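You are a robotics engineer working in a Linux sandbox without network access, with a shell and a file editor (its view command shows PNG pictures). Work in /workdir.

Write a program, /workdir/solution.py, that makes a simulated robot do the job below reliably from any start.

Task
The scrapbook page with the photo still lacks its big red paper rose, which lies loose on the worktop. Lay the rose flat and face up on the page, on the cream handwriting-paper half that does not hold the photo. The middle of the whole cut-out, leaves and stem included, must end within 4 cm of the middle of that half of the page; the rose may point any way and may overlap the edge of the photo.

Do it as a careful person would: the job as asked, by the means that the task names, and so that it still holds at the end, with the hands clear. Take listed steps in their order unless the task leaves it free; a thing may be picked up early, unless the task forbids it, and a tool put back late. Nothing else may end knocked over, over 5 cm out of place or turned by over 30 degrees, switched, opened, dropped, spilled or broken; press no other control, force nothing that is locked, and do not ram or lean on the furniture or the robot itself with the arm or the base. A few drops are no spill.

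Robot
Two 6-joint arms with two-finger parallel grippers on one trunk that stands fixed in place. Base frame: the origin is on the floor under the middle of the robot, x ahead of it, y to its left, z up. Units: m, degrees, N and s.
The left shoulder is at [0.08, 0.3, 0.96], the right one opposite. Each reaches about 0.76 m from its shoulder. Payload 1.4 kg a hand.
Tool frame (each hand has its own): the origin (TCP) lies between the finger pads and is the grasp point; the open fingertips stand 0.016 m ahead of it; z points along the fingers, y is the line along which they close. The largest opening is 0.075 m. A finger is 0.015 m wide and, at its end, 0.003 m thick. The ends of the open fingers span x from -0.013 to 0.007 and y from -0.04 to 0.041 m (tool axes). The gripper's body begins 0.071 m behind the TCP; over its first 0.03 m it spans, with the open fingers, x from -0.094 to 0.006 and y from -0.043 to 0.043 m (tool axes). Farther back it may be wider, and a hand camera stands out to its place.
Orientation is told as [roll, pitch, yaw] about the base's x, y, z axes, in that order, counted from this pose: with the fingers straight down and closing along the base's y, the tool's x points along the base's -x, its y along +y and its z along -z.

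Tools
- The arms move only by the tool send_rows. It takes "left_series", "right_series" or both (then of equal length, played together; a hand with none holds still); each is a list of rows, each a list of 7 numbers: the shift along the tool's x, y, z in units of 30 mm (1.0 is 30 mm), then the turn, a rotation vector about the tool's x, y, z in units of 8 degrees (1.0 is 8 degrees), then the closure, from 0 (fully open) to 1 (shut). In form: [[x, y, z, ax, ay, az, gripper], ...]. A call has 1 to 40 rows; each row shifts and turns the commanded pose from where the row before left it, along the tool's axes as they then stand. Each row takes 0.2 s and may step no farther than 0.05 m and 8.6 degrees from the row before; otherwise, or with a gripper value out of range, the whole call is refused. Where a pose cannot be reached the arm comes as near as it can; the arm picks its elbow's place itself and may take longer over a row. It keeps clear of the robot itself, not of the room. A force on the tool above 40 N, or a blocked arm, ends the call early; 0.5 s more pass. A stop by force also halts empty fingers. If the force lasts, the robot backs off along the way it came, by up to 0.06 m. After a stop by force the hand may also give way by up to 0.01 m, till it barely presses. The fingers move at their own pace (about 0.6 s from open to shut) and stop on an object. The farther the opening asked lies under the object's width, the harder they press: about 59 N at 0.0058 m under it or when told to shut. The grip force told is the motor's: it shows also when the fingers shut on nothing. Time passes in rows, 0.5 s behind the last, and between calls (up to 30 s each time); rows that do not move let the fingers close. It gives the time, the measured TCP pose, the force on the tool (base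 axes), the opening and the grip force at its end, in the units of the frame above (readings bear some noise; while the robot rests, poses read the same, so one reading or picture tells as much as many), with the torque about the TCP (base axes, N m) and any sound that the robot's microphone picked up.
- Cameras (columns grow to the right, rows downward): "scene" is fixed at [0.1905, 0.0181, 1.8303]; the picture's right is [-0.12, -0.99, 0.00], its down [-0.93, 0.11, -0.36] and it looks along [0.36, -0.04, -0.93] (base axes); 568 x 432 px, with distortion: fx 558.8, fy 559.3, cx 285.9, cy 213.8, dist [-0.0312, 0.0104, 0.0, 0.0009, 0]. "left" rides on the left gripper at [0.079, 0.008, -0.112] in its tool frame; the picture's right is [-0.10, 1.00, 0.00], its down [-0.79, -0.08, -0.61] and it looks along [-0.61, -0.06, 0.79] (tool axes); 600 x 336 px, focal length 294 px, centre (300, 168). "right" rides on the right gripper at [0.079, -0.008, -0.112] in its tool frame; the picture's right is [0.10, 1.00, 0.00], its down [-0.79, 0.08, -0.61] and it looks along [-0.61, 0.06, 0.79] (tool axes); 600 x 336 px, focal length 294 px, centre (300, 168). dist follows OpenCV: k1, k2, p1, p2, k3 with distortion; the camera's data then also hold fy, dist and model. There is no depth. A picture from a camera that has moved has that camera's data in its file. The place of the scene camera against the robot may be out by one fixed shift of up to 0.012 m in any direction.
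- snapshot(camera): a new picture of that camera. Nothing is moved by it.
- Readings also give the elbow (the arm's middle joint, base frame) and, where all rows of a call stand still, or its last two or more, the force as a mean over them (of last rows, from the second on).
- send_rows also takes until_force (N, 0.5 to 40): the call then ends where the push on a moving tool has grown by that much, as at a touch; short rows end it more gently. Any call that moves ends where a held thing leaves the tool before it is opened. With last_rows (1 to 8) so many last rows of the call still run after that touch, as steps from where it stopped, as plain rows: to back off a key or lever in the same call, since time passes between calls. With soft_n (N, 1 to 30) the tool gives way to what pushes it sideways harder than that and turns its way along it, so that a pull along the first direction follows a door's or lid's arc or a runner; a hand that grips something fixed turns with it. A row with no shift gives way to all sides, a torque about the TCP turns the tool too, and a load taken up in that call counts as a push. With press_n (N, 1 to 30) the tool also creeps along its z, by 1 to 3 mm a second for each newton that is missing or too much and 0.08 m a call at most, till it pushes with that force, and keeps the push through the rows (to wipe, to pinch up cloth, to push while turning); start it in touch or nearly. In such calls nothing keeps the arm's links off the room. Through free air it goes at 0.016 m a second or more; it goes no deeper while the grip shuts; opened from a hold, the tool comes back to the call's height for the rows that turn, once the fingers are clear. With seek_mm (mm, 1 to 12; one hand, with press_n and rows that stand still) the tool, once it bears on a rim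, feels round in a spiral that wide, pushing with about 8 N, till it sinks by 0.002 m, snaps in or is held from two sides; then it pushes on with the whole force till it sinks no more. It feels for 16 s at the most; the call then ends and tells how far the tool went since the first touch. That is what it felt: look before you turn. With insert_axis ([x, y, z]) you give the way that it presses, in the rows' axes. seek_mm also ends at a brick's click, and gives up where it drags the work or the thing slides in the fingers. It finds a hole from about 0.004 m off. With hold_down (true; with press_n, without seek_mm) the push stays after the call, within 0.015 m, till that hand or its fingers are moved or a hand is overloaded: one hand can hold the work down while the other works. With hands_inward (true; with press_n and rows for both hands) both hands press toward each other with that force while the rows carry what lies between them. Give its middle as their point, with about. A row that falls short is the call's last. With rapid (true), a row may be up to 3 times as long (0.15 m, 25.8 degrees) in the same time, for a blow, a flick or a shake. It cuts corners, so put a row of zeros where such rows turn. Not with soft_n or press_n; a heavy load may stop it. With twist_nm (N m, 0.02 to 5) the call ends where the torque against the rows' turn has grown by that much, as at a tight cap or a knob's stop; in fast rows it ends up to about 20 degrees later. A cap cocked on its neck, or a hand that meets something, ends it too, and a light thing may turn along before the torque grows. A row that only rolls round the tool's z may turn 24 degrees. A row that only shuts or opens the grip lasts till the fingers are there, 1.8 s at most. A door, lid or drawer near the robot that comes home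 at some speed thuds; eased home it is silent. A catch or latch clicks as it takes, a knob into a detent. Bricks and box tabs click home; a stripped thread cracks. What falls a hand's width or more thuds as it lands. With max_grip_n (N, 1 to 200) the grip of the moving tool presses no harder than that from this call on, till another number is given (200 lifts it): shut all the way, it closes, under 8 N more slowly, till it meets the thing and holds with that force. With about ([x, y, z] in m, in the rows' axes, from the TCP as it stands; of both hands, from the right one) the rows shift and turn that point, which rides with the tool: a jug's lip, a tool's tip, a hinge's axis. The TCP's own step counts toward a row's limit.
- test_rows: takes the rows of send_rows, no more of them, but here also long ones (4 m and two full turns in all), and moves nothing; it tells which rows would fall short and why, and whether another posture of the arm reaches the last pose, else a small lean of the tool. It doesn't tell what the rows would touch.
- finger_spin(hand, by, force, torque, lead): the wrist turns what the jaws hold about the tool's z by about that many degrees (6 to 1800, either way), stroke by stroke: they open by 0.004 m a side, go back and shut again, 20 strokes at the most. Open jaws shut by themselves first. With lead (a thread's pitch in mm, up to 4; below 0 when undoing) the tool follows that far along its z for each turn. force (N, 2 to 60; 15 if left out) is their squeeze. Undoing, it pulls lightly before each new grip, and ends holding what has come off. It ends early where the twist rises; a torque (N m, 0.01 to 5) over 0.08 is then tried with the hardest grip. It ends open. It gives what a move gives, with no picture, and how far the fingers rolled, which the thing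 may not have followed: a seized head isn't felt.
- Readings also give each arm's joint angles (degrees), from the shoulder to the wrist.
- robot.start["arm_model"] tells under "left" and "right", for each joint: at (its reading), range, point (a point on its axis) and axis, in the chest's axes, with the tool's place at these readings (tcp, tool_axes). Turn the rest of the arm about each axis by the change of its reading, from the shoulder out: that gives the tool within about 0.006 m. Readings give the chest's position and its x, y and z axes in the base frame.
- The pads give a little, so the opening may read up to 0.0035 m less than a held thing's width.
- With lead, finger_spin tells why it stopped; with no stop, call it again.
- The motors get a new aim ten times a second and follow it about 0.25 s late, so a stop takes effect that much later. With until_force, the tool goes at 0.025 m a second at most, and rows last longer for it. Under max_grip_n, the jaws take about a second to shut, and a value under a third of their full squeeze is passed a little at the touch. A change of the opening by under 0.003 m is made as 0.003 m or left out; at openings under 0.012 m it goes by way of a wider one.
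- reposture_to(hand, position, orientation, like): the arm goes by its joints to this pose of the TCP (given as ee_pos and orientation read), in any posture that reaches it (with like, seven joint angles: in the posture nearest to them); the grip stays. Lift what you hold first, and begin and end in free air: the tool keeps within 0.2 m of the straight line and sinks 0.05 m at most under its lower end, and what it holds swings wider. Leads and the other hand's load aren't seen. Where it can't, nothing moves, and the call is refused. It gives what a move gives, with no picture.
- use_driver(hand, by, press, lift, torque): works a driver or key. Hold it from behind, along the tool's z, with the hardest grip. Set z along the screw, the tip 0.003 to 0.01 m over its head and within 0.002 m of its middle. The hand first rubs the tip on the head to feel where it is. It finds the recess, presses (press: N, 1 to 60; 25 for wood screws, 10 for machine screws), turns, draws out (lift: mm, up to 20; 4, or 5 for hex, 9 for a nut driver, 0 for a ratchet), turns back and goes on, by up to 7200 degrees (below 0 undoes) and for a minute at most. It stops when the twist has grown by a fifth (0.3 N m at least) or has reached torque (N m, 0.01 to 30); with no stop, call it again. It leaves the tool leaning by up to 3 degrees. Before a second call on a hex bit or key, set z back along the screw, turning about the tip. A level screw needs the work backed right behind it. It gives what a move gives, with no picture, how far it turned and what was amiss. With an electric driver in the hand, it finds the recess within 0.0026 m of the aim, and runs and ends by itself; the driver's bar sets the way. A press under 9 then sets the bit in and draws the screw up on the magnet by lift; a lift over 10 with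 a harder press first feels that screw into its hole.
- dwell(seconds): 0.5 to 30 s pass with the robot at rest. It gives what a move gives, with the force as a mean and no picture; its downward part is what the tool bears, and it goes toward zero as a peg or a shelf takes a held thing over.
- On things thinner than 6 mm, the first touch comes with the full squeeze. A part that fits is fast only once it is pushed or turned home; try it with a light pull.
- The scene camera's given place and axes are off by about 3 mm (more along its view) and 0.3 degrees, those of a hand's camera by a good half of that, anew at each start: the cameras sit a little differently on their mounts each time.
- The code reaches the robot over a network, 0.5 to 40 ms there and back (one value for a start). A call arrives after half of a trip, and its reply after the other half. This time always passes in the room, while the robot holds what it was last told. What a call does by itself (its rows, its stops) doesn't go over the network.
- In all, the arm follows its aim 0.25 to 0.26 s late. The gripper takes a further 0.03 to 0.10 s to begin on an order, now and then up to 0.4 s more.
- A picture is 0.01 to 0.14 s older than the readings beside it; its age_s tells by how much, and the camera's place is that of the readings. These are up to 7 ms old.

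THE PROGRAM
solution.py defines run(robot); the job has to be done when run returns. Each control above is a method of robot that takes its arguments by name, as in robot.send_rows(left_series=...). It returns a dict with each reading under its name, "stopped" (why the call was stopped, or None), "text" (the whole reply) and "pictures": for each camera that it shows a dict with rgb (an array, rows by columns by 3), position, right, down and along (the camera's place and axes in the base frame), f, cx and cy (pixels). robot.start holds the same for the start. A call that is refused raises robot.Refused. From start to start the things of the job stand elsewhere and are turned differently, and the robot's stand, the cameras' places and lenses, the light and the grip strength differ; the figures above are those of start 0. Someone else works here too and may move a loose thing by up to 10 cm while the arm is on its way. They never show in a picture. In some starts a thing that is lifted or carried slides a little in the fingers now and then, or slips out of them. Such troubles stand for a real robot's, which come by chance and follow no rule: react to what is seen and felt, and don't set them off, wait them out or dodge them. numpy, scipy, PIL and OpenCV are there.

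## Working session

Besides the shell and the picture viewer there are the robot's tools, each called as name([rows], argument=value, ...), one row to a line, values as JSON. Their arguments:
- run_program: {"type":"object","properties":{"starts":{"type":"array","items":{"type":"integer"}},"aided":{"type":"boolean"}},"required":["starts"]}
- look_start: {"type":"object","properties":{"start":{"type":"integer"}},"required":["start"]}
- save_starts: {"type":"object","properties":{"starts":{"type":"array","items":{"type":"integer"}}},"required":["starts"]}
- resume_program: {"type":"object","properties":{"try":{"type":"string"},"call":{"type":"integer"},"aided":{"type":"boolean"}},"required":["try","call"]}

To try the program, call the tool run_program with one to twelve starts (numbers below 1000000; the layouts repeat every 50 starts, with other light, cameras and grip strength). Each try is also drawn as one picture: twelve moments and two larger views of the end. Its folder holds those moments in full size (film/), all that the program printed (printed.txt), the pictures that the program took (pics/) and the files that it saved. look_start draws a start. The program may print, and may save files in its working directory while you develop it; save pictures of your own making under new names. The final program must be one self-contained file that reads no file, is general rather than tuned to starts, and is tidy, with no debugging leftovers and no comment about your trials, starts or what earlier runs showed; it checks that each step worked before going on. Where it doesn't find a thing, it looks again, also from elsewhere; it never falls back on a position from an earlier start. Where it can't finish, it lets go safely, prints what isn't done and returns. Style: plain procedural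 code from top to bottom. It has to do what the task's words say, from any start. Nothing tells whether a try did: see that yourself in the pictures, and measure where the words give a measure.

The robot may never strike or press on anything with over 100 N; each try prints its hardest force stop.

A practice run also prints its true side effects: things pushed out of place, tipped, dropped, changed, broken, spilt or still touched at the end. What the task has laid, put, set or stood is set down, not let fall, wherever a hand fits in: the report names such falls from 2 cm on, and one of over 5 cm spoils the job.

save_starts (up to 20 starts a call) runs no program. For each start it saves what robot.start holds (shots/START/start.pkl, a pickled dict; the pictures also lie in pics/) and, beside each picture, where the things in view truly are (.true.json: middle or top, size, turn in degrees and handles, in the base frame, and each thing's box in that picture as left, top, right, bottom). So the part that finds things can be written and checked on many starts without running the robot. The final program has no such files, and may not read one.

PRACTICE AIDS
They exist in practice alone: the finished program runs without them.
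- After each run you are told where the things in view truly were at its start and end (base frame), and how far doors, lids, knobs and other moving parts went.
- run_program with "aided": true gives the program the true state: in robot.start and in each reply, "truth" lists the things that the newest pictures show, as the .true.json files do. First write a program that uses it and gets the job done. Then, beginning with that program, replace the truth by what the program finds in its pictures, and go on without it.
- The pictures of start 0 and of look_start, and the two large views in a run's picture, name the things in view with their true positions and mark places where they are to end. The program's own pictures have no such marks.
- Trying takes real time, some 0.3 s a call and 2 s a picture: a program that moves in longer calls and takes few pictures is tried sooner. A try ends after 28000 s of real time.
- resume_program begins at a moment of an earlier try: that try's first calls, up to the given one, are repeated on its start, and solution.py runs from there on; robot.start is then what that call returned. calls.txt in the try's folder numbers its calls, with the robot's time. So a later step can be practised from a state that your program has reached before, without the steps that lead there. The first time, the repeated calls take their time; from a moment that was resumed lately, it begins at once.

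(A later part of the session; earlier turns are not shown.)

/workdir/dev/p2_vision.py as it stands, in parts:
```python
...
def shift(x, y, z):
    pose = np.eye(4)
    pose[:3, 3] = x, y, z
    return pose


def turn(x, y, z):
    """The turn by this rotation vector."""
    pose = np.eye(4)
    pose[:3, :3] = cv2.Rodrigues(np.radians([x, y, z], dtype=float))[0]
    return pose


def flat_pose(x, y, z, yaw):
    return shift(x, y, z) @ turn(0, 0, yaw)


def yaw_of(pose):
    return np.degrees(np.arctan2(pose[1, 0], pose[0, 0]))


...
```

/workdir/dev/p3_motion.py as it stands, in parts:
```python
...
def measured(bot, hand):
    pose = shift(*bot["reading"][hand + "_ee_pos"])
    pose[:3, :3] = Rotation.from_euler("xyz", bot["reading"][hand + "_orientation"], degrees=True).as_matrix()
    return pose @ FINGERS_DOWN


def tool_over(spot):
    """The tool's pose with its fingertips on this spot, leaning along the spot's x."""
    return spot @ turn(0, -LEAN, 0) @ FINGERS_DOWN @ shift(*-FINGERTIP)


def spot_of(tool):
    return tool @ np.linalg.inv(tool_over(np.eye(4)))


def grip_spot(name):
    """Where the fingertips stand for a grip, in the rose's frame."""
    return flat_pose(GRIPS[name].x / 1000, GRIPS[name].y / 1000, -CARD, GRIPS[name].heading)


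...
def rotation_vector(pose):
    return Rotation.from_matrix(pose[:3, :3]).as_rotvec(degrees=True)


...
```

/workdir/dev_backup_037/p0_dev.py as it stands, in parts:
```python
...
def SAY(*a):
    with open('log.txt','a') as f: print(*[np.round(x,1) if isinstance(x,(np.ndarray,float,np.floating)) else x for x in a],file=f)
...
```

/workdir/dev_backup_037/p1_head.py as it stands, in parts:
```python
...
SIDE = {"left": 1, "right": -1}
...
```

```bash
cd /workdir; python3 -c "
from PIL import Image
ims=[Image.open(f'runs/051_start49/pics/{n}_scene.png').convert('RGB') for n in ('044','065','081','121')]
W=Image.new('RGB',(1136,864))
for i,im in enumerate(ims): W.paste(im,((i%2)*568,(i//2)*432))
W.resize((1420,1080),Image.LANCZOS).save('/tmp/a.png')
ims=[Image.open(f'runs/051_start49/film/{n}.png').convert('RGB') for n in ('05_62s','06_71s')]
print(ims[0].size)
W=Image.new('RGB',(ims[0].width*2,ims[0].height))
for i,im in enumerate(ims): W.paste(im,(i*im.width,0))
W.save('/tmp/b.png')
"; ls dev; cat dev/build.sh; cat dev/p5_job.py
```

```text
(640, 400)
al.py
avg.py
build.sh
ex1.py
ex10.py
ex11.py
ex12.py
ex13.py
ex14.py
ex15.py
ex16.py
ex17.py
ex18.py
ex19.py
ex2.py
ex20.py
ex3.py
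ex4.py
ex5.py
ex6.py
ex7.py
ex8.py
ex9.py
final.sh
kin.py
lib.py
mont.py
mv.py
ov.py
ov0.png
ov1.png
p0_dev.py
p1_head.py
p2_vision.py
p3_motion.py
p4_plan.py
p5_job.py
page_avg.png
poly.py
reach.py
rects.pkl
rose_avg.png
rose_sharp.png
show.sh
syn.pkl
t_c2.py
t_cand.py
t_clear.py
t_cover.py
t_far.py
t_foot.py
t_foot2.py
t_grips.py
t_hand.py
t_park.py
t_plan.py
t_push.py
t_push2.py
t_push3.py
t_reach.py
t_scene.py
t_search.py
t_sweep.py
t_sweep2.py
t_syn.py
t_syn2.py
v.png
cd /workdir; cat dev/p1_head.py dev/p0_dev.py dev/p2_vision.py dev/p3_motion.py dev/p4_plan.py dev/p5_job.py ${1:+dev/$1} > solution.py; python3 -m py_compile solution.py && echo built


# ---------------------------------------------------------------- looking

def park(bot, hand, far=False):
    """Lift the hand straight up and take it out of the scene camera's way."""
    aim = bot["aim"][hand]
    move(bot, hand, shift(0, 0, max(0, WORKTOP + 0.07 - aim[2, 3])) @ aim, 0.02)
    x, y, heading = (0.2, 0.66, 70) if far else (0.36, 0.52, 30)
    tool = tool_over(flat_pose(x, y * SIDE[hand], WORKTOP + 0.1, heading * SIDE[hand]))
    move(bot, hand, tool, 0.04)
    settle_at(bot, hand, tool)


def view_from_over_worktop(bot, hand, y):
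    """A hand camera's view down on the worktop, taken that far to the left of the robot's middle."""
    spot = flat_pose(0.45, y, WORKTOP + 0.15, 0)
    move(bot, hand, tool_over(spot @ turn(0, LEAN - 20, 0)), 0.04)
    view = look(bot, hand)
    park(bot, hand)
    return view


def hide_rose(view, rose):
    outline = corners(ROSE_OUTLINE) / 1000 @ np.eye(2, 3)
    cv2.fillPoly(view["usable"], [np.int32(pixels_of(view, rose, outline))], 0)


def survey(bot):
    """The poses of the rose and the page, each None if no camera finds it."""
    found = {"rose": None, "page": None}
    for attempt, (camera, y) in enumerate(LOOKOUTS):
        LOG.clear()  # DEV
        if attempt == 1:
            for hand in SIDE:
                park(bot, hand, far=True)
        view = look(bot, camera) if camera == "scene" else view_from_over_worktop(bot, camera, y)
        for name, height in (("rose", WORKTOP + CARD), ("page", WORKTOP)):
            if found[name] is None:
                pose = (find_from_above(view, bot[name], height) if camera == "scene"
                        else find_from_hand(view, bot[name], shift(0.56, y, height), 0.2, 180))
                if pose is not None:
                    found[name] = flat_pose(pose[0, 3], pose[1, 3], height, yaw_of(pose))
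                    if name == "rose":
                        hide_rose(view, pose)
        SAY("survey", camera, *[None if p is None else np.r_[p[:2, 3] * 1000, yaw_of(p)] for p in found.values()], LOG, TRUTH(bot))  # DEV
        if all(pose is not None for pose in found.values()):
            break
    return found["rose"], found["page"]


# ---------------------------------------------------------------- handling the rose

def offset(bot, hand, spot):
    """Where the fingertips are, in the frame of a spot."""
    return (np.linalg.inv(spot) @ spot_of(measured(bot, hand)))[:3, 3]


def hover_pose(hand, spot, extra_lean=0):
    """The tool's pose just over a spot, with that much extra lean or more if the reach needs it; else None."""
    tools = np.array([tool_over(spot @ shift(0, 0, HOVER_HEIGHT) @ turn(0, -extra, 0))
                      for extra in range(extra_lean, max(EXTRA_LEANS) + 1)])
    margins = np.minimum(reach_margin(hand, tools), 0.004)
    SAY("   hover", margins.argmax(), margins.max() * 1000) if margins[0] < 0.004 else 0  # DEV
    return tools[margins.argmax()] if margins.max() > -0.002 else None


def approach(bot, hand, rose, place, extra_lean):
    """Come down to just over a place on the rose, following the rose till it lies still. Gives its pose, or None."""
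    behind = max(0, -np.linalg.inv(place)[0, 3])
    high_view = shift(-behind - 0.03, 0, 0.06)
    low_view = shift(*max(0, behind - 0.05) * np.array([-1, 0, 0.2]))
    low = False
    for _ in range(8):
        tool = hover_pose(hand, rose @ place @ low_view) if low else tool_over(rose @ place @ high_view)
        if tool is None:
            return None
        move(bot, hand, tool, 0.015 if low else 0.035)
        LOG.clear()  # DEV
        seen = find_from_hand(look(bot, hand), bot["rose"], rose)
        if seen is None: SAY("   not seen", low, LOG, TRUTH(bot))  # DEV
        if seen is None and not low:
            return None
        change = np.inf if seen is None else np.linalg.norm(((seen - rose) @ place)[:3, 3])
        if seen is not None: SAY("   low" if low else "   high", "chg", change * 1000, "tip", offset(bot, hand, seen @ place) * 1000, "tilt", rotation_vector(seen @ turn(0, 0, -yaw_of(seen)))[:2], LOG, TRUTH(bot))  # DEV
        if low and change < 0.006:
            tool = hover_pose(hand, seen @ place, extra_lean)
            return seen if tool is not None and move(bot, hand, tool, 0.015) else None
        rose, low = rose if seen is None else seen, change < 0.035
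    return None


def lower(bot, hand, spot, leeway):
    """Lower the fingertips onto a spot in small steps, till they sink no more. Gives their height over it.

    A stall more than leeway above the spot may be the joints' friction, so it has to last longer to count.
    """
    heights = [np.inf, np.inf]
    trace = []  # DEV
    for _ in range(30):
        x, y, z = offset(bot, hand, spot)
        lag = z - (np.linalg.inv(spot) @ spot_of(bot["aim"][hand]))[2, 3]
        trace.append(np.round(np.r_[x, y, z, lag] * 1000, 1).tolist())  # DEV
        if z < -2 * leeway or (heights[-2] - z < 0.0018 and lag > (TOUCH if z < leeway else 2.3 * TOUCH)):
            break
        heights.append(z)
        step = spot[:3, :3] @ [-x / 2, -y / 2, -0.004 if z > 0.008 else -0.0025]
        if not move(bot, hand, shift(*step) @ bot["aim"][hand]):
            break
    SAY("   land", trace[0], "..", *trace[-4:], bot["reading"][hand + "_ft_force"])  # DEV
    return offset(bot, hand, spot)[2]


def holds(bot, hand, name):
    """Whether the fingers are shut on something as wide as the card is at this grip."""
    width = 1000 * bot["reading"][hand + "_width"]
    return bot["closure"][hand] == 1 and max(2, GRIPS[name].width - 6) < width < GRIPS[name].width + 4


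def take_hold(bot, plan, rose, tries):
    """Pinch the rose at the planned grip. Gives its pose as the hand's camera sees it, or None if it isn't held."""
    hand, name = plan.hand, plan.grip
    bot["closure"][hand] = 1 - GRIPS[name].opening / 1000 / FULL_OPENING
    place = grip_spot(name) @ shift(RETRY_SHIFTS[tries % len(RETRY_SHIFTS)], 0, 0)
    rose = approach(bot, hand, rose, place, plan.extra_lean)
    if rose is None or lower(bot, hand, rose @ place, 0.0015) > CARD:
        return None
    shut = set_opening(bot, hand, 0, max_grip_n=GRIPS[name].force)
    SAY("   closed", bot["reading"][hand + "_width"] * 1000, offset(bot, hand, rose @ grip_spot(name)) * 1000)  # DEV
    return rose if shut and holds(bot, hand, name) else None


def slanted(hand, spot, slant):
    """A level spot as the arm's readings have it: they are off by a slant that turns with the arm's bearing."""
    return turned_about(spot[:3, 3], turn(*turn(0, 0, bearing(hand, spot))[:3, :3] @ slant)) @ spot


def bring(bot, plan, rose):
    """Lift the held rose and carry it to just over the target. Gives whether it is still held there."""
    hand, name, target = plan.hand, plan.grip, plan.target
    tips = spot_of(measured(bot, hand))
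    level, place = flat_pose(*tips[:3, 3], yaw_of(tips)), grip_spot(name)
    slant = rotation_vector(turn(0, 0, -bearing(hand, level)) @ rose @ turn(0, 0, bearing(hand, level) - yaw_of(rose)))
    against_droop = -1.5 * np.sign(np.linalg.inv(place)[0, 3]) if GRIPS[name].lift > 0 else 0
    lift = shift(0, 0, GRIPS[name].lift / 1000) @ turn(0, against_droop, 0)
    lift = lift @ np.linalg.inv(slanted(hand, level, slant)) @ tips
    if not move(bot, hand, tool_over(slanted(hand, level, slant) @ lift), 0.008) or not holds(bot, hand, name):
        return False
    SAY("   lifted", offset(bot, hand, level) * 1000)  # DEV

    start = level @ np.linalg.inv(place)
    way, swing = (target - start)[:3, 3] * [1, 1, 0], yaw_of(target @ place) - yaw_of(level)
    parts = np.linspace(0, 1, int(max(np.linalg.norm(way) / 0.015, abs(swing) / 3.5)) + 3)[1:]
    spots = [shift(*way * (1 - (1 - part) ** 1.5)) @ start @ turn(0, 0, swing * part) @ place for part in parts]
    if not follow(bot, hand, [tool_over(slanted(hand, spot, slant) @ lift) for spot in spots]):
        return False
    SAY("   brought", TRUTH(bot), bot["reading"][hand + "_width"] * 1000, offset(bot, hand, spots[-1]) * 1000, bot["reading"][hand + "_ft_force"])  # DEV

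    if plan.onto_page and holds(bot, hand, name):
        LOG.clear()  # DEV
        height = WORKTOP + CARD + offset(bot, hand, spots[-1])[2]
        seen = find_from_above(look(bot, "scene"), bot["rose"], height, target)
        if seen is not None:
            x, y, _, _ = (target - seen) @ [*MIDDLE, 1]
            SAY("   over goal", np.r_[x, y] * 1000, wrap(yaw_of(seen) - yaw_of(target)), LOG, TRUTH(bot))  # DEV
            move(bot, hand, shift(x, y, 0) @ bot["aim"][hand], 0.012)
    return holds(bot, hand, name)


def let_go(bot, hand, name):
    """Set down what is held, ease off so that the opening fingers drag nothing, and take the hand away."""
    if holds(bot, hand, name):
        tips = spot_of(measured(bot, hand))
        lower(bot, hand, flat_pose(*tips[:2, 3], WORKTOP, yaw_of(tips)), 0.005)
        pressed = (spot_of(measured(bot, hand)) - spot_of(bot["aim"][hand]))[2, 3]
        move(bot, hand, shift(0, 0, pressed + 0.001) @ bot["aim"][hand])
        SAY("   eased", offset(bot, hand, flat_pose(*tips[:2, 3], WORKTOP, yaw_of(tips))) * 1000, bot["reading"][hand + "_ft_force"])  # DEV
    if bot["closure"][hand] == 1:
        set_opening(bot, hand, GRIPS[name].opening / 1000, max_grip_n=200)
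    park(bot, hand)


def push_round(bot, push, rose):
    """Swing the rose round on the worktop with one fingertip. Gives whether the whole push was made."""
    hand, tool = push.hand, pushing_tool(push.roll, push.lean)
    bot["closure"][hand] = 1 - PUSH_OPENING / FULL_OPENING
    rose = approach(bot, hand, rose, np.linalg.inv(rose) @ push_spot(hand, rose, -0.035), 0)
    if rose is None:
        return False
    start = push_spot(hand, rose, -RUN_UP)
    way_down = [shift(0, 0, 0.03) @ bot["aim"][hand]] + [start @ shift(0, 0, z) @ tool for z in (0.045, HOVER_HEIGHT)]
    if not all(move(bot, hand, pose, 0.02) for pose in way_down):
        return False
    if lower(bot, hand, start @ shift(*spot_of(tool)[:3, 3]), 0.005) > 2 * CARD:
        return False
    pressed = np.linalg.inv(start) @ bot["aim"][hand]
    there, back = np.arange(-RUN_UP, push.length, 0.005), push.length - RUN_UP * np.array([0, 0, 0, 0.5, 1, 1.5])
    return follow(bot, hand, [push_spot(hand, rose, length) @ pressed for length in (*there, *back)])


# ---------------------------------------------------------------- the job

def run(robot):
    bot = {"robot": robot, "reading": robot.start, "closure": dict.fromkeys(SIDE, 0.0),
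           "rose": rose_model(), "page": page_model()}
    bot["aim"] = {hand: measured(bot, hand) for hand in SIDE}
    for hand in SIDE:
        park(bot, hand)

    tries = Counter()
    for moves in range(MOST_MOVES + 1):
        rose, page = survey(bot)
        if rose is None or page is None:
            print("Not done: no camera finds the", "rose." if rose is None else "page.")
            return
        miss = gap(rose @ shift(*MIDDLE), goal_of(page))
        if miss < CLOSE_ENOUGH:
            SAY("DONE", miss * 1000, "moves", moves)  # DEV
            print(f"Done: the rose lies {1000 * miss:.0f} mm from the middle of the page's free half.")
            return
        push, plan = plan_push(rose, tries), plan_move(rose, page, tries)
        if (push is None and plan is None) or moves == MOST_MOVES:
            print(f"Not done: the rose is {1000 * miss:.0f} mm from its place, and no hand gets it there.")
            return

        if push is not None:
            SAY("DO", push)  # DEV
            if not push_round(bot, push, rose):
                print(f"The {push.hand} hand couldn't push the rose round; looking again.")
                SAY("   FAILED", TRUTH(bot))  # DEV
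            park(bot, push.hand)
            tries[push.hand, "push"] += 1
            continue

        SAY("DO", *plan[:3], "heading", yaw_of(rose @ grip_spot(plan.grip)), "to", plan.target[:2, 3] * 1000, yaw_of(plan.target), plan.onto_page)  # DEV
        rose = take_hold(bot, plan, rose, tries[plan.hand, plan.grip])
        if rose is None or not bring(bot, plan, rose):
            print(f"The {plan.hand} hand missed or lost the rose ({plan.grip}); looking again.")
            SAY("   FAILED", bot["reading"][plan.hand + "_width"] * 1000, TRUTH(bot))  # DEV
        let_go(bot, plan.hand, plan.grip)
        tries[plan.hand, plan.grip] += 1
```

View /tmp/a.png

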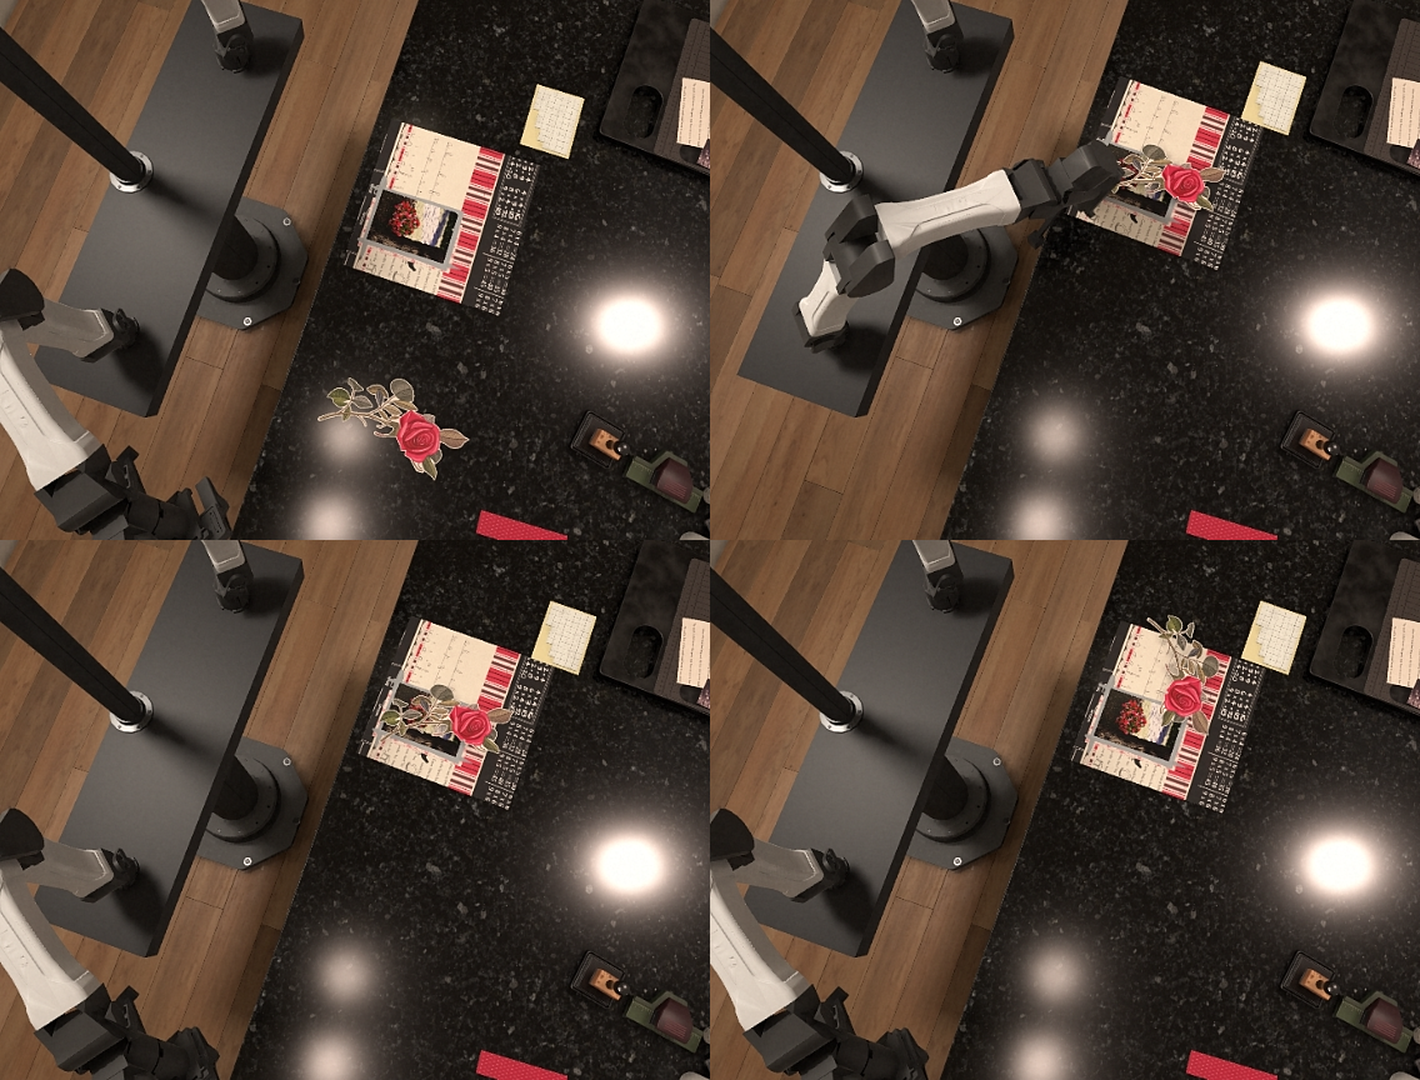

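```bash
cd /workdir; cat dev/p0_dev.py; cat dev/ex20.py; cat dev/show.sh; cat dev/final.sh; cat shots/0/pics/000_scene.true.json 2>/dev/null | head -60; ls shots | head
```

```text
LOG=[]
def NOTE(*a): LOG.append(tuple(np.round(a,2).tolist()))
def SAY(*a):
    with open('log.txt','a') as f: print(*[np.round(x,1) if isinstance(x,(np.ndarray,float,np.floating)) else x for x in a],file=f)
def TRUTH(bot):
    t=[x for x in bot['reading'].get('truth',[]) if x['name']=='paper rose']
    return ' '.join(f"T{x['centre']} {x['yaw']} tilt {x.get('tilt')}" for x in t)+f" t={bot['reading'].get('clock')}"
def put(bot,x,y,yaw):
    """bring the rose to this pose with normal grips (or pushes)"""
    target=flat_pose(x,y,0.904,yaw); tries=Counter()
    for _ in range(8):
        rose,page=survey(bot)
        if gap(rose,target)<0.02 and abs(wrap(yaw_of(rose)-yaw))<10: return rose
        ways,p,s=ways_to_take(rose,tries)
        mids=[target]+[flat_pose(0.53,-0.31,0.904,a) for a in range(0,360,10)]
        S=np.array([[strain(h,m@grip_spot(n),e) if (m@grip_spot(n))[0,3]>page[0,3]-0.152 else np.inf for m in mids] for h,n,e in ways])
        togo=np.r_[0,np.full(36,np.inf)]
        for _ in range(3): togo=np.minimum(togo,np.min(S+p+np.min(S+togo,axis=1,keepdims=True),axis=0))
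        tot=p+s+S+togo; w,c=np.unravel_index(tot.argmin(),tot.shape)
        if not np.isfinite(tot.min()): SAY('put: no way'); return rose
        plan=Plan(*ways[w],mids[c],False); SAY('   put',*plan[:3],c)
        r=take_hold(bot,plan,rose,tries[plan.hand,plan.grip])
        if r is None or not bring(bot,plan,r): SAY('   put FAILED')
        let_go(bot,plan.hand,plan.grip); tries[plan.hand,plan.grip]+=1
    return rose
def run(robot):
    bot = {"robot": robot, "reading": robot.start, "closure": dict.fromkeys(SIDE, 0.0),
           "rose": rose_model(), "page": page_model()}
    bot["aim"] = {hand: measured(bot, hand) for hand in SIDE}
    for hand in SIDE: park(bot,hand)
    for t in TESTS:
        if t[0]=='put': put(bot,*t[1:]); continue
        rose,page=survey(bot)
        if t[0]=='push':
            _,length,lean=t
            L=np.arange(-RUN_UP,length,0.008)
            roll=max((90,-90),key=lambda r:min(reach_margin('right',push_spot('right',rose,l)@pushing_tool(r,lean)) for l in L))
            ok=push_round(bot,Push('right',roll,lean,length),rose); park(bot,'right'); want=swung(rose,length)
        else:
            name,extra,k,x,y,yaw=t; want=flat_pose(x,y,.904,yaw); plan=Plan('right',name,extra,want,False)
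            r=take_hold(bot,plan,rose,k); ok=(r is not None, r is not None and bring(bot,plan,r)); let_go(bot,'right',name)
        new=survey(bot)[0]
        SAY('RESULT',t,ok,'from',np.r_[rose[:2,3]*1000,yaw_of(rose)].round(),'yaw off',round(wrap(yaw_of(new)-yaw_of(want))),'off',((new-want)[:2,3]*1000).round(),TRUTH(bot))
TESTS=[('push',0.14,44),('put',0.6,-0.3,190),('thorn',5,1,0.68,-0.33,200),('thorn',10,0,0.55,-0.33,170),('thorn',0,2,0.65,-0.4,185),('thorn',5,0,0.55,-0.3,190),('thorn',0,0,0.67,-0.25,210),('thorn',5,1,0.55,-0.3,225),('thorn',0,0,0.66,-0.3,200),('thorn',5,2,0.55,-0.3,160)]
for d in runs/$1*; do echo "=== $d"; grep -E "${2:-DO|land|closed|RESULT|after|!!!|not seen|brought|FAILED|DONE}" $d/log.txt | sed -E 's/land \[[^]]*\] \.\. \[[^]]*\] \[[^]]*\] \[[^]]*\]/land/; s/ +/ /g; s/ t=[0-9.]*//; s/the commanded pose.*//; s/\[ /[/g' | cut -c1-${3:-140}; done
cd /workdir; cat dev/p1_head.py dev/p2_vision.py dev/p3_motion.py dev/p4_plan.py dev/p5_job.py | grep -v '# DEV$' > solution.py; python3 -m py_compile solution.py && echo final built; awk 'length>120{print FILENAME": "FNR" too long"}' solution.py; grep -nE 'SAY|LOG|NOTE|TRUTH|truth|open\(' solution.py
{"time_s": 0.0, "things": [{"name": "paper rose", "centre": [0.621, -0.231, 0.903], "size": [0.189, 0.258, 0.005], "yaw": -83.0, "tilt": 0, "foot_top_z": [0.9, 0.905], "box": [344, 104, 428, 235]}, {"name": "scrapbook page", "centre": [0.57, 0.1, 0.9], "size": [0.305, 0.302, 0.001], "yaw": -90.0, "tilt": 0, "foot_top_z": [0.9, 0.901], "box": [127, 131, 309, 306]}, {"name": "park photo", "centre": [0.522, 0.058, 0.901], "size": [0.102, 0.15, 0.0], "yaw": -90.0, "tilt": 0, "foot_top_z": [0.901, 0.901], "box": [207, 193, 272, 280]}, {"name": "foam square", "centre": [0.683, 0.369, 0.901], "size": [0.012, 0.012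, 0.002], "yaw": -90.0, "tilt": 0, "foot_top_z": [0.9, 0.903], "box": [61, 169, 68, 176]}, {"name": "foam square", "centre": [0.683, 0.381, 0.901], "size": [0.012, 0.012, 0.002], "yaw": -90.0, "tilt": 0, "foot_top_z": [0.9, 0.903], "box": [53, 170, 61, 177]}, {"name": "foam square", "centre": [0.683, 0.393, 0.901], "size": [0.012, 0.012, 0.002], "yaw": -90.0, "tilt": 0, "foot_top_z": [0.9, 0.903], "box": [47, 171, 54, 177]}, {"name": "foam square", "centre": [0.695, 0.331, 0.901], "size": [0.012, 0.012, 0.002], "yaw": -90.0, "tilt": 0, "foot_top_z": [0.9, 0.903], "box": [81, 161, 88, 168]}, {"name": "foam square", "centre": [0.683, 0.406, 0.901], "size": [0.012, 0.012, 0.002], "yaw": -90.0, "tilt": 0, "foot_top_z": [0.9, 0.903], "box": [41, 171, 47, 178]}, {"name": "foam square", "centre": [0.695, 0.344, 0.901], "size": [0.012, 0.012, 0.002], "yaw": -90.0, "tilt": 0, "foot_top_z": [0.9, 0.903], "box": [74, 162, 81, 168]}, {"name": "top middle drawer unit drawer", "centre": [0.627, 0.1, 0.779], "handles": [[0.396, 0.1, 0.795]], "moves": "slides", "axis": [-1.0, 0.0, 0.0], "now": 0.0, "shut_open": [0.0, 0.475], "box": [205, 312, 249, 324]}, {"name": "foam square", "centre": [0.695, 0.356, 0.901], "size": [0.012, 0.012, 0.002], "yaw": -90.0, "tilt": 0, "foot_top_z": [0.9, 0.903], "box": [67, 163, 74, 169]}, {"name": "top right drawer unit drawer", "centre": [0.627, -0.5, 0.779], "handles": [[0.396, -0.5, 0.795]], "moves": "slides", "axis": [-1.0, 0.0, 0.0], "now": 0.0, "shut_open": [0.0, 0.475]}, {"name": "foam square", "centre": [0.695, 0.369, 0.901], "size": [0.012, 0.012, 0.002], "yaw": -90.0, "tilt": 0, "foot_top_z": [0.9, 0.903], "box": [61, 163, 67, 170]}, {"name": "foam square", "centre": [0.695, 0.381, 0.901], "size": [0.012, 0.012, 0.002], "yaw": -90.0, "tilt": 0,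 "foot_top_z": [0.9, 0.903], "box": [54, 164, 61, 170]}, {"name": "foam square", "centre": [0.695, 0.393, 0.901], "size": [0.012, 0.012, 0.002], "yaw": -90.0, "tilt": 0, "foot_top_z": [0.9, 0.903], "box": [47, 164, 54, 171]}, {"name": "foam square", "centre": [0.708, 0.307, 0.901], "size": [0.012, 0.012, 0.002], "yaw": -90.0, "tilt": 0, "foot_top_z": [0.9, 0.903], "box": [94, 154, 101, 160]}]}0
1
10
11
12
13
14
15
16
17
```

```bash
cd /workdir; cat > dev/ex21.py <<'EOF'
_follow=follow
def FULL(bot,hand):
    r=bot['robot'].snapshot(camera='scene')
    t={x['name']:x for x in r.get('truth',[])}
    ro,pg=t.get('paper rose'),t.get('scrapbook page')
    tip=spot_of(measured(bot,hand))
    SAY('   TR tip',tip[:3,3]*1000,'w',bot['reading'][hand+'_width']*1000,'rose',ro and (ro['centre'],ro['yaw'],ro['tilt'],ro['foot_top_z']),'page',pg and (pg['centre'],pg['yaw'],pg['tilt'],pg['foot_top_z']))
def follow(bot,hand,poses,**o):
    import inspect
    if inspect.stack()[1].function=='bring':
        FULL(bot,hand)
        for i in range(0,len(poses),4):
            if not _follow(bot,hand,poses[i:i+4]): return False
            FULL(bot,hand)
        return True
    return _follow(bot,hand,poses,**o)
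EOF
sh dev/build.sh ex21.py
```

```text
built
```

run_program(starts=[49], aided=true)

```text
start 49: the program ran to its end; ended at 99 s after 104 calls; force stops 0; side effects: none; picture: runs/052_start49/film.png
truly, at the start (base frame, m): paper rose middle [0.53, -0.209, 0.903], turned 17.0 degrees; scrapbook page middle [0.57, 0.1, 0.9], turned -90.0 degrees; park photo middle [0.522, 0.058, 0.901], turned -90.0 degrees; foam square middle [0.683, 0.369, 0.901], turned -90.0 degrees; foam square middle [0.683, 0.381, 0.901], turned -90.0 degrees; foam square middle [0.683, 0.393, 0.901], turned -90.0 degrees; foam square middle [0.695, 0.331, 0.901], turned -90.0 degrees; foam square middle [0.683, 0.406, 0.901], turned -90.0 degrees; foam square middle [0.695, 0.344, 0.901], turned -90.0 degrees; top right drawer unit drawer middle [0.627, -0.5, 0.779], slid to 0.0 (shut 0.0, open 0.475); foam square middle [0.695, 0.356, 0.901], turned -90.0 degrees; top middle drawer unit drawer middle [0.627, 0.1, 0.779], slid to 0.0 (shut 0.0, open 0.475); foam square middle [0.695, 0.369, 0.901], turned -90.0 degrees; foam square middle [0.695, 0.381, 0.901], turned -90.0 degrees; foam square middle [0.695, 0.393, 0.901], turned -90.0 degrees; foam square middle [0.708, 0.307, 0.901], turned -90.0 degrees
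truly, at the end (base frame, m): paper rose middle [0.569, 0.178, 0.903], turned -43.0 degrees; scrapbook page middle [0.57, 0.1, 0.9], turned -90.0 degrees; top right drawer unit drawer middle [0.627, -0.5, 0.779], slid to 0.0 (shut 0.0, open 0.475); foam square middle [0.683, 0.406, 0.901], turned -90.0 degrees; foam square middle [0.683, 0.393, 0.901], turned -90.0 degrees; foam square middle [0.683, 0.381, 0.901], turned -90.0 degrees; foam square middle [0.695, 0.406, 0.901], turned -90.0 degrees; foam square middle [0.683, 0.369, 0.901], turned -90.0 degrees; foam square middle [0.695, 0.393, 0.901], turned -90.0 degrees; foam square middle [0.695, 0.381, 0.901], turned -90.0 degrees; foam square middle [0.708, 0.406, 0.901], turned -90.0 degrees; foam square middle [0.695, 0.369, 0.901], turned -90.0 degrees; foam square middle [0.708, 0.393, 0.901], turned -90.0 degrees; foam square middle [0.695, 0.356, 0.901], turned -90.0 degrees; foam square middle [0.708, 0.381, 0.901], turned -90.0 degrees; foam square middle [0.695, 0.344, 0.901], turned -90.0 degrees
truly, parts that move: top right drawer unit drawer slides from 0 (shut) to 475 (open) mm: 0 at the start, 0 to 0 on the way, 0 at the end; top middle drawer unit drawer slides from 0 (shut) to 475 (open) mm: 0 at the start, 0 to 0 on the way, 0 at the end; second middle drawer unit drawer slides from 0 (shut) to 475 (open) mm: 0 at the start, 0 to 0 on the way, 0 at the end
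Done: the rose lies 6 mm from the middle of the page's free half.
```

```bash
cd /workdir; sh dev/final.sh; grep -E 'DO|TR|closed|lifted|low|land|over goal' runs/052_start49/log.txt | sed -E 's/ +/ /g' | cut -c1-230
```

```text
final built
DO right left leaves 0 heading 54.6 to [ 599. -296.6] -65.0 False
 low chg 76.8 tip [68.5 32.9 19.8] tilt [-2.8 -0.9] [(0.21, 0.83), (0.69, 0.86)] T[0.516, -0.295, 0.903] 18.0 tilt 0 t=17.2
 low chg 4.3 tip [-4.5 -4. 21.2] tilt [-3.3 0. ] [(0.78, 0.81)] T[0.516, -0.295, 0.903] 18.0 tilt 0 t=21.4
 land [-1.3, -0.7, 18.3, 2.3] .. [0.5, -0.8, 3.9, 6.4] [0.4, 0.2, 1.0, 6.0] [0.4, 0.2, 0.3, 7.8] [0.2, 0.0, 0.2, 10.2] [0.3, -1.8, 4.4]
 closed 53.6 [ 0.5 2.9 -0.3]
 lifted [-0. 2.2 7.7]
 TR tip [ 468.1 -386.5 903.3] w 53.6 rose ([0.514, -0.29, 0.911], 17.0, 1, [0.906, 0.916]) page ([0.57, 0.1, 0.9], -90.0, 0, [0.9, 0.901])
 TR tip [ 470.9 -375.9 908. ] w 53.6 rose ([0.534, -0.294, 0.915], 4.0, 1, [0.909, 0.921]) page ([0.57, 0.1, 0.9], -90.0, 0, [0.9, 0.901])
 TR tip [ 471.3 -360. 907.7] w 53.6 rose ([0.55, -0.293, 0.91], -8.0, 0, [0.907, 0.914]) page ([0.57, 0.1, 0.9], -90.0, 0, [0.9, 0.901])
 TR tip [ 474.5 -341.5 907.2] w 53.6 rose ([0.565, -0.294, 0.907], -21.0, 0, [0.904, 0.91]) page ([0.57, 0.1, 0.9], -90.0, 0, [0.9, 0.901])
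 TR tip [ 479.1 -319.8 907.6] w 53.6 rose ([0.577, -0.295, 0.905], -34.0, 1, [0.899, 0.91]) page ([0.57, 0.1, 0.9], -90.0, 0, [0.9, 0.901])
 TR tip [ 487.6 -296.7 910.5] w 53.6 rose ([0.589, -0.296, 0.908], -47.0, 1, [0.902, 0.915]) page ([0.57, 0.1, 0.9], -90.0, 0, [0.9, 0.901])
 TR tip [ 498.8 -273.6 912. ] w 53.6 rose ([0.598, -0.297, 0.909], -60.0, 2, [0.902, 0.916]) page ([0.57, 0.1, 0.9], -90.0, 0, [0.9, 0.901])
 TR tip [ 501.8 -268.4 911.6] w 53.6 rose ([0.599, -0.298, 0.908], -63.0, 2, [0.901, 0.916]) page ([0.57, 0.1, 0.9], -90.0, 0, [0.9, 0.901])
 land [-0.0, 0.0, 11.6, 1.0] .. [2.2, 2.2, 6.4, 11.3] [2.6, 2.2, 6.2, 13.6] [2.6, 2.3, 6.1, 16.0] [2.8, 2.3, 5.9, 18.3] [1.3, 0.9, 6.3]
DO right stem 0 heading 36.7 to [562.2 169. ] -45.0 True
 low chg 5.3 tip [-2.4 -5.4 20.2] tilt [-2.9 -1.1] [(0.81, 0.73)] T[0.598, -0.299, 0.903] -64.0 tilt 0 t=60.7
 land [0.2, -1.1, 15.6, -0.4] .. [0.3, 0.5, 3.5, 6.0] [-0.0, -0.3, 1.3, 6.3] [0.2, -0.2, 1.2, 8.7] [0.1, -0.4, 0.9, 10.9] [1.0, -2.0, 6.7]
 closed 6.4 [1.4 1.5 0.6]
 lifted [-0.7 1.2 14.9]
 TR tip [ 482.6 -316.7 914. ] w 6.4 rose ([0.596, -0.295, 0.917], -64.0, 1, [0.913, 0.921]) page ([0.57, 0.1, 0.9], -90.0, 0, [0.9, 0.901])
 TR tip [ 477.2 -239.8 917.9] w 6.4 rose ([0.589, -0.217, 0.92], -62.0, 1, [0.915, 0.924]) page ([0.57, 0.1, 0.9], -90.0, 0, [0.9, 0.901])
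 TR tip [ 468.4 -170.2 917.5] w 6.4 rose ([0.579, -0.143, 0.918], -59.0, 0, [0.915, 0.922]) page ([0.57, 0.1, 0.9], -90.0, 0, [0.9, 0.901])
 TR tip [ 465.8 -106.2 921.2] w 6.4 rose ([0.575, -0.076, 0.922], -56.0, 1, [0.917, 0.927]) page ([0.57, 0.1, 0.9], -90.0, 0, [0.9, 0.901])
 TR tip [462.8 -45.3 920.9] w 6.4 rose ([0.571, -0.012, 0.92], -54.0, 1, [0.915, 0.926]) page ([0.57, 0.1, 0.9], -90.0, 0, [0.9, 0.901])
 TR tip [460.1 8.2 922.7] w 6.4 rose ([0.568, 0.045, 0.922], -51.0, 1, [0.915, 0.928]) page ([0.57, 0.1, 0.9], -90.0, 0, [0.9, 0.901])
 TR tip [459.6 51.8 924. ] w 6.4 rose ([0.566, 0.092, 0.922], -49.0, 1, [0.916, 0.929]) page ([0.57, 0.1, 0.9], -90.0, 0, [0.9, 0.901])
 TR tip [458.7 85.9 924. ] w 6.4 rose ([0.564, 0.129, 0.922], -47.0, 1, [0.915, 0.928]) page ([0.57, 0.1, 0.9], -90.0, 0, [0.9, 0.901])
 TR tip [458.6 106.4 924.9] w 6.4 rose ([0.562, 0.152, 0.921], -45.0, 1, [0.916, 0.927]) page ([0.57, 0.1, 0.9], -90.0, 0, [0.9, 0.901])
 TR tip [459. 106.2 923.9] w 6.4 rose ([0.561, 0.155, 0.92], -44.0, 1, [0.915, 0.926]) page ([0.57, 0.1, 0.9], -90.0, 0, [0.9, 0.901])
 over goal [ 9. 20.2] 0.8 [(0.52, 1.0), (0.51, 1.0), (0.52, 1.0), (0.2, 1.0)] T[0.561, 0.155, 0.921] -44.0 tilt 1 t=84.1
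 land [0.0, -0.0, 26.0, 4.8] .. [-0.6, 0.8, 13.3, 8.1] [0.2, 0.3, 11.1, 9.9] [2.3, -0.2, 9.3, 12.2] [6.1, -0.9, 9.7, 16.5] [3.4, 2.9, 3.8]
DONE 6.4 moves 2
```

```bash
cd /workdir; cat > dev/ex22.py <<'EOF'
def run(robot):
    bot = {"robot": robot, "reading": robot.start}
    r=robot.snapshot(camera='scene')
    t={x['name']:x for x in r.get('truth',[])}
    for n in ('paper rose','scrapbook page','park photo'):
        x=t.get(n); print(n, x and (x['centre'],x['yaw'],x['tilt'],x['foot_top_z']))
    tip=spot_of(measured(bot,'right'))
    print('tip',(tip[:3,3]*1000).round(1),rotation_vector(turn(0,0,-yaw_of(tip))@tip).round(1),yaw_of(tip),robot.start['right_width'],robot.start['right_ft_force'])
    robot.snapshot(camera='right')
EOF
sh dev/build.sh ex22.py
```

```text
built
```

resume_program(try="runs/051_start49", call=52, aided=true)

```text
start 49: the program ran to its end; ended at 64 s after 2 calls; force stops 0; side effects: rose is still touched; picture: runs/053_start49/film.png
truly, at the start (base frame, m): paper rose middle [0.53, -0.209, 0.903], turned 17.0 degrees; scrapbook page middle [0.57, 0.1, 0.9], turned -90.0 degrees; park photo middle [0.522, 0.058, 0.901], turned -90.0 degrees; foam square middle [0.683, 0.369, 0.901], turned -90.0 degrees; foam square middle [0.683, 0.381, 0.901], turned -90.0 degrees; foam square middle [0.683, 0.393, 0.901], turned -90.0 degrees; foam square middle [0.695, 0.331, 0.901], turned -90.0 degrees; foam square middle [0.683, 0.406, 0.901], turned -90.0 degrees; foam square middle [0.695, 0.344, 0.901], turned -90.0 degrees; top right drawer unit drawer middle [0.627, -0.5, 0.779], slid to 0.0 (shut 0.0, open 0.475); foam square middle [0.695, 0.356, 0.901], turned -90.0 degrees; top middle drawer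 unit drawer middle [0.627, 0.1, 0.779], slid to 0.0 (shut 0.0, open 0.475); foam square middle [0.695, 0.369, 0.901], turned -90.0 degrees; foam square middle [0.695, 0.381, 0.901], turned -90.0 degrees; foam square middle [0.695, 0.393, 0.901], turned -90.0 degrees; foam square middle [0.708, 0.307, 0.901], turned -90.0 degrees
truly, at the end (base frame, m): paper rose middle [0.597, -0.296, 0.917], turned -66.0 degrees; scrapbook page middle [0.57, 0.1, 0.9], turned -90.0 degrees; foam square middle [0.683, 0.406, 0.901], turned -90.0 degrees; foam square middle [0.683, 0.393, 0.901], turned -90.0 degrees; foam square middle [0.683, 0.381, 0.901], turned -90.0 degrees; foam square middle [0.695, 0.406, 0.901], turned -90.0 degrees; foam square middle [0.683, 0.369, 0.901], turned -90.0 degrees; foam square middle [0.695, 0.393, 0.901], turned -90.0 degrees; park photo middle [0.522, 0.058, 0.901], turned -90.0 degrees; foam square middle [0.695, 0.381, 0.901], turned -90.0 degrees; foam square middle [0.708, 0.406, 0.901], turned -90.0 degrees; foam square middle [0.695, 0.369, 0.901], turned -90.0 degrees; foam square middle [0.708, 0.393, 0.901], turned -90.0 degrees; foam square middle [0.695, 0.356, 0.901], turned -90.0 degrees; foam square middle [0.708, 0.381, 0.901], turned -90.0 degrees; red border strip middle [0.86, -0.4, 0.9], turned -88.0 degrees
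truly, parts that move: top right drawer unit drawer slides from 0 (shut) to 475 (open) mm: 0 at the start, 0 to 0 on the way, 0 at the end; top middle drawer unit drawer slides from 0 (shut) to 475 (open) mm: 0 at the start, 0 to 0 on the way, 0 at the end; second right drawer unit drawer slides from 0 (shut) to 475 (open) mm: 0 at the start, 0 to 0 on the way, 0 at the end
paper rose ([0.597, -0.296, 0.917], -66.0, 1, [0.912, 0.922])
scrapbook page ([0.57, 0.1, 0.9], -90.0, 0, [0.9, 0.901])
park photo ([0.522, 0.058, 0.901], -90.0, 0, [0.901, 0.901])
tip [ 482.6 -313.5  914.1] [-2.5 -1.6 -0. ] 34.11437015757684 0.0064 [-0.2, 0.1, -4.5]
```

resume_program(try="runs/051_start49", call=53, aided=true)

```text
start 49: the program ran to its end; ended at 71 s after 2 calls; force stops 0; side effects: page was pushed out of place; liner was pushed out of place; rose is still touched; rose doesn't lie flat; picture: runs/054_start49/film.png
truly, at the start (base frame, m): paper rose middle [0.53, -0.209, 0.903], turned 17.0 degrees; scrapbook page middle [0.57, 0.1, 0.9], turned -90.0 degrees; park photo middle [0.522, 0.058, 0.901], turned -90.0 degrees; foam square middle [0.683, 0.369, 0.901], turned -90.0 degrees; foam square middle [0.683, 0.381, 0.901], turned -90.0 degrees; foam square middle [0.683, 0.393, 0.901], turned -90.0 degrees; foam square middle [0.695, 0.331, 0.901], turned -90.0 degrees; foam square middle [0.683, 0.406, 0.901], turned -90.0 degrees; foam square middle [0.695, 0.344, 0.901], turned -90.0 degrees; top right drawer unit drawer middle [0.627, -0.5, 0.779], slid to 0.0 (shut 0.0, open 0.475); foam square middle [0.695, 0.356, 0.901], turned -90.0 degrees; top middle drawer unit drawer middle [0.627, 0.1, 0.779], slid to 0.0 (shut 0.0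, open 0.475); foam square middle [0.695, 0.369, 0.901], turned -90.0 degrees; foam square middle [0.695, 0.381, 0.901], turned -90.0 degrees; foam square middle [0.695, 0.393, 0.901], turned -90.0 degrees; foam square middle [0.708, 0.307, 0.901], turned -90.0 degrees
truly, at the end (base frame, m): paper rose middle [0.567, 0.158, 0.91], turned -45.0 degrees; scrapbook page middle [0.57, 0.193, 0.9], turned -93.0 degrees; park photo middle [0.52, 0.154, 0.901], turned -93.0 degrees; foam square middle [0.695, 0.463, 0.901], turned -93.0 degrees; foam square middle [0.694, 0.451, 0.901], turned -93.0 degrees; foam square middle [0.693, 0.438, 0.901], turned -93.0 degrees; foam square middle [0.693, 0.426, 0.901], turned -93.0 degrees; foam square middle [0.707, 0.463, 0.901], turned -93.0 degrees; foam square middle [0.727, 0.35, 0.901], turned -93.0 degrees; foam square middle [0.706, 0.45, 0.901], turned -93.0 degrees; foam square middle [0.715, 0.363, 0.901], turned -93.0 degrees; foam square middle [0.706, 0.438, 0.901], turned -93.0 degrees; foam square middle [0.705, 0.425, 0.901], turned -93.0 degrees; foam square middle [0.705, 0.413, 0.901], turned -93.0 degrees; foam square middle [0.739, 0.349, 0.901], turned -93.0 degrees; foam square middle [0.727, 0.362, 0.901], turned -93.0 degrees
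truly, parts that move: top right drawer unit drawer slides from 0 (shut) to 475 (open) mm: 0 at the start, 0 to 0 on the way, 0 at the end; top middle drawer unit drawer slides from 0 (shut) to 475 (open) mm: 0 at the start, 0 to 0 on the way, 0 at the end; second middle drawer unit drawer slides from 0 (shut) to 475 (open) mm: 0 at the start, 0 to 0 on the way, 0 at the end
paper rose ([0.567, 0.158, 0.91], -45.0, 6, [0.891, 0.93])
scrapbook page ([0.57, 0.193, 0.9], -93.0, 0, [0.9, 0.901])
park photo ([0.52, 0.154, 0.901], -93.0, 0, [0.901, 0.901])
tip [458.2 107.1 924. ] [-2.7 -4.1 -0.1] 54.75231711224822 0.0066 [-2.8, -4.1, -1.2]
```

```bash
cd /workdir; cat > dev/ex23.py <<'EOF'
def FULL(bot,hand):
    r=bot['robot'].snapshot(camera='scene')
    t={x['name']:x for x in r.get('truth',[])}
    ro,pg=t.get('paper rose'),t.get('scrapbook page')
    tip=spot_of(measured(bot,hand))
    SAY('   TR',r.get('clock'),'tip',tip[:3,3]*1000,'w',bot['reading'][hand+'_width']*1000,'rose',ro and (ro['centre'],ro['yaw'],ro['tilt'],ro['foot_top_z']),'page',pg and (pg['centre'],pg['yaw']))
def run(robot):
    bot = {"robot": robot, "reading": robot.start, "closure": dict.fromkeys(SIDE, 1.0)}
    hand='right'
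    bot["aim"] = {h: measured(bot, h) for h in SIDE}
    tips=spot_of(measured(bot,hand))
    level=flat_pose(*tips[:3,3],yaw_of(tips)); place=grip_spot('stem')
    target=flat_pose(0.5622,0.169,0.904,-45)
    lift=np.linalg.inv(level)@tips
    start = level @ np.linalg.inv(place)
    way, swing = (target - start)[:3, 3] * [1, 1, 0], yaw_of(target @ place) - yaw_of(level)
    parts = np.linspace(0, 1, int(max(np.linalg.norm(way) / 0.015, abs(swing) / 3.5)) + 3)[1:]
    spots = [shift(*way * (1 - (1 - part) ** 1.5)) @ start @ turn(0, 0, swing * part) @ place for part in parts]
    poses=[tool_over(s@lift) for s in spots]
    FULL(bot,hand)
    for i in range(0,len(poses),3):
        follow(bot,hand,poses[i:i+3]); FULL(bot,hand)
    robot.snapshot(camera='right')
EOF
sh dev/build.sh ex23.py
```

```text
built
```

resume_program(try="runs/051_start49", call=52, aided=true)

```text
start 49: the program ran to its end; ended at 78 s after 24 calls; force stops 0; side effects: rose is still touched; rose doesn't lie flat; picture: runs/055_start49/film.png
truly, at the start (base frame, m): paper rose middle [0.53, -0.209, 0.903], turned 17.0 degrees; scrapbook page middle [0.57, 0.1, 0.9], turned -90.0 degrees; park photo middle [0.522, 0.058, 0.901], turned -90.0 degrees; foam square middle [0.683, 0.369, 0.901], turned -90.0 degrees; foam square middle [0.683, 0.381, 0.901], turned -90.0 degrees; foam square middle [0.683, 0.393, 0.901], turned -90.0 degrees; foam square middle [0.695, 0.331, 0.901], turned -90.0 degrees; foam square middle [0.683, 0.406, 0.901], turned -90.0 degrees; foam square middle [0.695, 0.344, 0.901], turned -90.0 degrees; top right drawer unit drawer middle [0.627, -0.5, 0.779], slid to 0.0 (shut 0.0, open 0.475); foam square middle [0.695, 0.356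, 0.901], turned -90.0 degrees; top middle drawer unit drawer middle [0.627, 0.1, 0.779], slid to 0.0 (shut 0.0, open 0.475); foam square middle [0.695, 0.369, 0.901], turned -90.0 degrees; foam square middle [0.695, 0.381, 0.901], turned -90.0 degrees; foam square middle [0.695, 0.393, 0.901], turned -90.0 degrees; foam square middle [0.708, 0.307, 0.901], turned -90.0 degrees
truly, at the end (base frame, m): paper rose middle [0.571, 0.157, 0.912], turned -45.0 degrees; scrapbook page middle [0.57, 0.1, 0.9], turned -90.0 degrees; park photo middle [0.522, 0.058, 0.901], turned -90.0 degrees; foam square middle [0.708, 0.307, 0.901], turned -90.0 degrees; foam square middle [0.72, 0.294, 0.901], turned -90.0 degrees; foam square middle [0.695, 0.331, 0.901], turned -90.0 degrees; foam square middle [0.708, 0.319, 0.901], turned -90.0 degrees; foam square middle [0.72, 0.307, 0.901], turned -90.0 degrees; foam square middle [0.732, 0.294, 0.901], turned -90.0 degrees; foam square middle [0.708, 0.331, 0.901], turned -90.0 degrees; foam square middle [0.695, 0.344, 0.901], turned -90.0 degrees; foam square middle [0.72, 0.319, 0.901], turned -90.0 degrees; foam square middle [0.732, 0.307, 0.901], turned -90.0 degrees; foam square middle [0.745, 0.294, 0.901], turned -90.0 degrees; foam square middle [0.708, 0.344, 0.901], turned -90.0 degrees; foam square middle [0.72, 0.331, 0.901], turned -90.0 degrees
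truly, parts that move: top right drawer unit drawer slides from 0 (shut) to 475 (open) mm: 0 at the start, 0 to 0 on the way, 0 at the end; top middle drawer unit drawer slides from 0 (shut) to 475 (open) mm: 0 at the start, 0 to 0 on the way, 0 at the end; second middle drawer unit drawer slides from 0 (shut) to 475 (open) mm: 0 at the start, 0 to 0 on the way, 0 at the end
```

```bash
cd /workdir; sh dev/final.sh; sed -E 's/ +/ /g' runs/055_start49/log.txt; ls runs/054_start49/pics runs/053_start49/pics | tail -30
```

```text
final built
 TR None tip [ 482.6 -313.5 914.1] w 6.4 rose ([0.597, -0.296, 0.917], -66.0, 1, [0.912, 0.922]) page ([0.57, 0.1, 0.9], -90.0)
 TR None tip [ 478.8 -257. 916.2] w 6.8 rose ([0.592, -0.236, 0.91], -63.0, 4, [0.898, 0.922]) page ([0.57, 0.1, 0.9], -90.0)
 TR None tip [ 472.2 -204.8 917.5] w 6.8 rose ([0.584, -0.182, 0.91], -61.0, 4, [0.898, 0.922]) page ([0.57, 0.1, 0.9], -90.0)
 TR None tip [ 467. -152.3 922.2] w 6.8 rose ([0.578, -0.126, 0.915], -59.0, 4, [0.903, 0.927]) page ([0.57, 0.1, 0.9], -90.0)
 TR None tip [ 463.7 -105.5 920.5] w 6.8 rose ([0.574, -0.076, 0.912], -57.0, 4, [0.898, 0.925]) page ([0.57, 0.1, 0.9], -90.0)
 TR None tip [465. -59.1 922.3] w 6.8 rose ([0.575, -0.028, 0.913], -55.0, 4, [0.899, 0.927]) page ([0.57, 0.1, 0.9], -90.0)
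 TR None tip [464.7 -18.1 924.4] w 6.8 rose ([0.574, 0.015, 0.915], -53.0, 4, [0.902, 0.928]) page ([0.57, 0.1, 0.9], -90.0)
 TR None tip [462.2 18.6 924.3] w 6.8 rose ([0.57, 0.055, 0.914], -51.0, 4, [0.899, 0.928]) page ([0.57, 0.1, 0.9], -90.0)
 TR None tip [460.4 51.1 925.5] w 6.6 rose ([0.571, 0.094, 0.912], -49.0, 7, [0.889, 0.934]) page ([0.57, 0.1, 0.9], -90.0)
 TR None tip [461.4 76.5 926.2] w 6.6 rose ([0.571, 0.122, 0.912], -48.0, 7, [0.889, 0.934]) page ([0.57, 0.1, 0.9], -90.0)
 TR None tip [461.8 97. 926.3] w 6.6 rose ([0.57, 0.145, 0.912], -46.0, 7, [0.889, 0.934]) page ([0.57, 0.1, 0.9], -90.0)
 TR None tip [463.6 105.7 926.6] w 6.6 rose ([0.571, 0.157, 0.912], -45.0, 7, [0.889, 0.935]) page ([0.57, 0.1, 0.9], -90.0)
runs/053_start49/pics:
064_scene.json
064_scene.png
065_right.json
065_right.png

runs/054_start49/pics:
067_scene.json
067_scene.png
068_right.json
068_right.png
```

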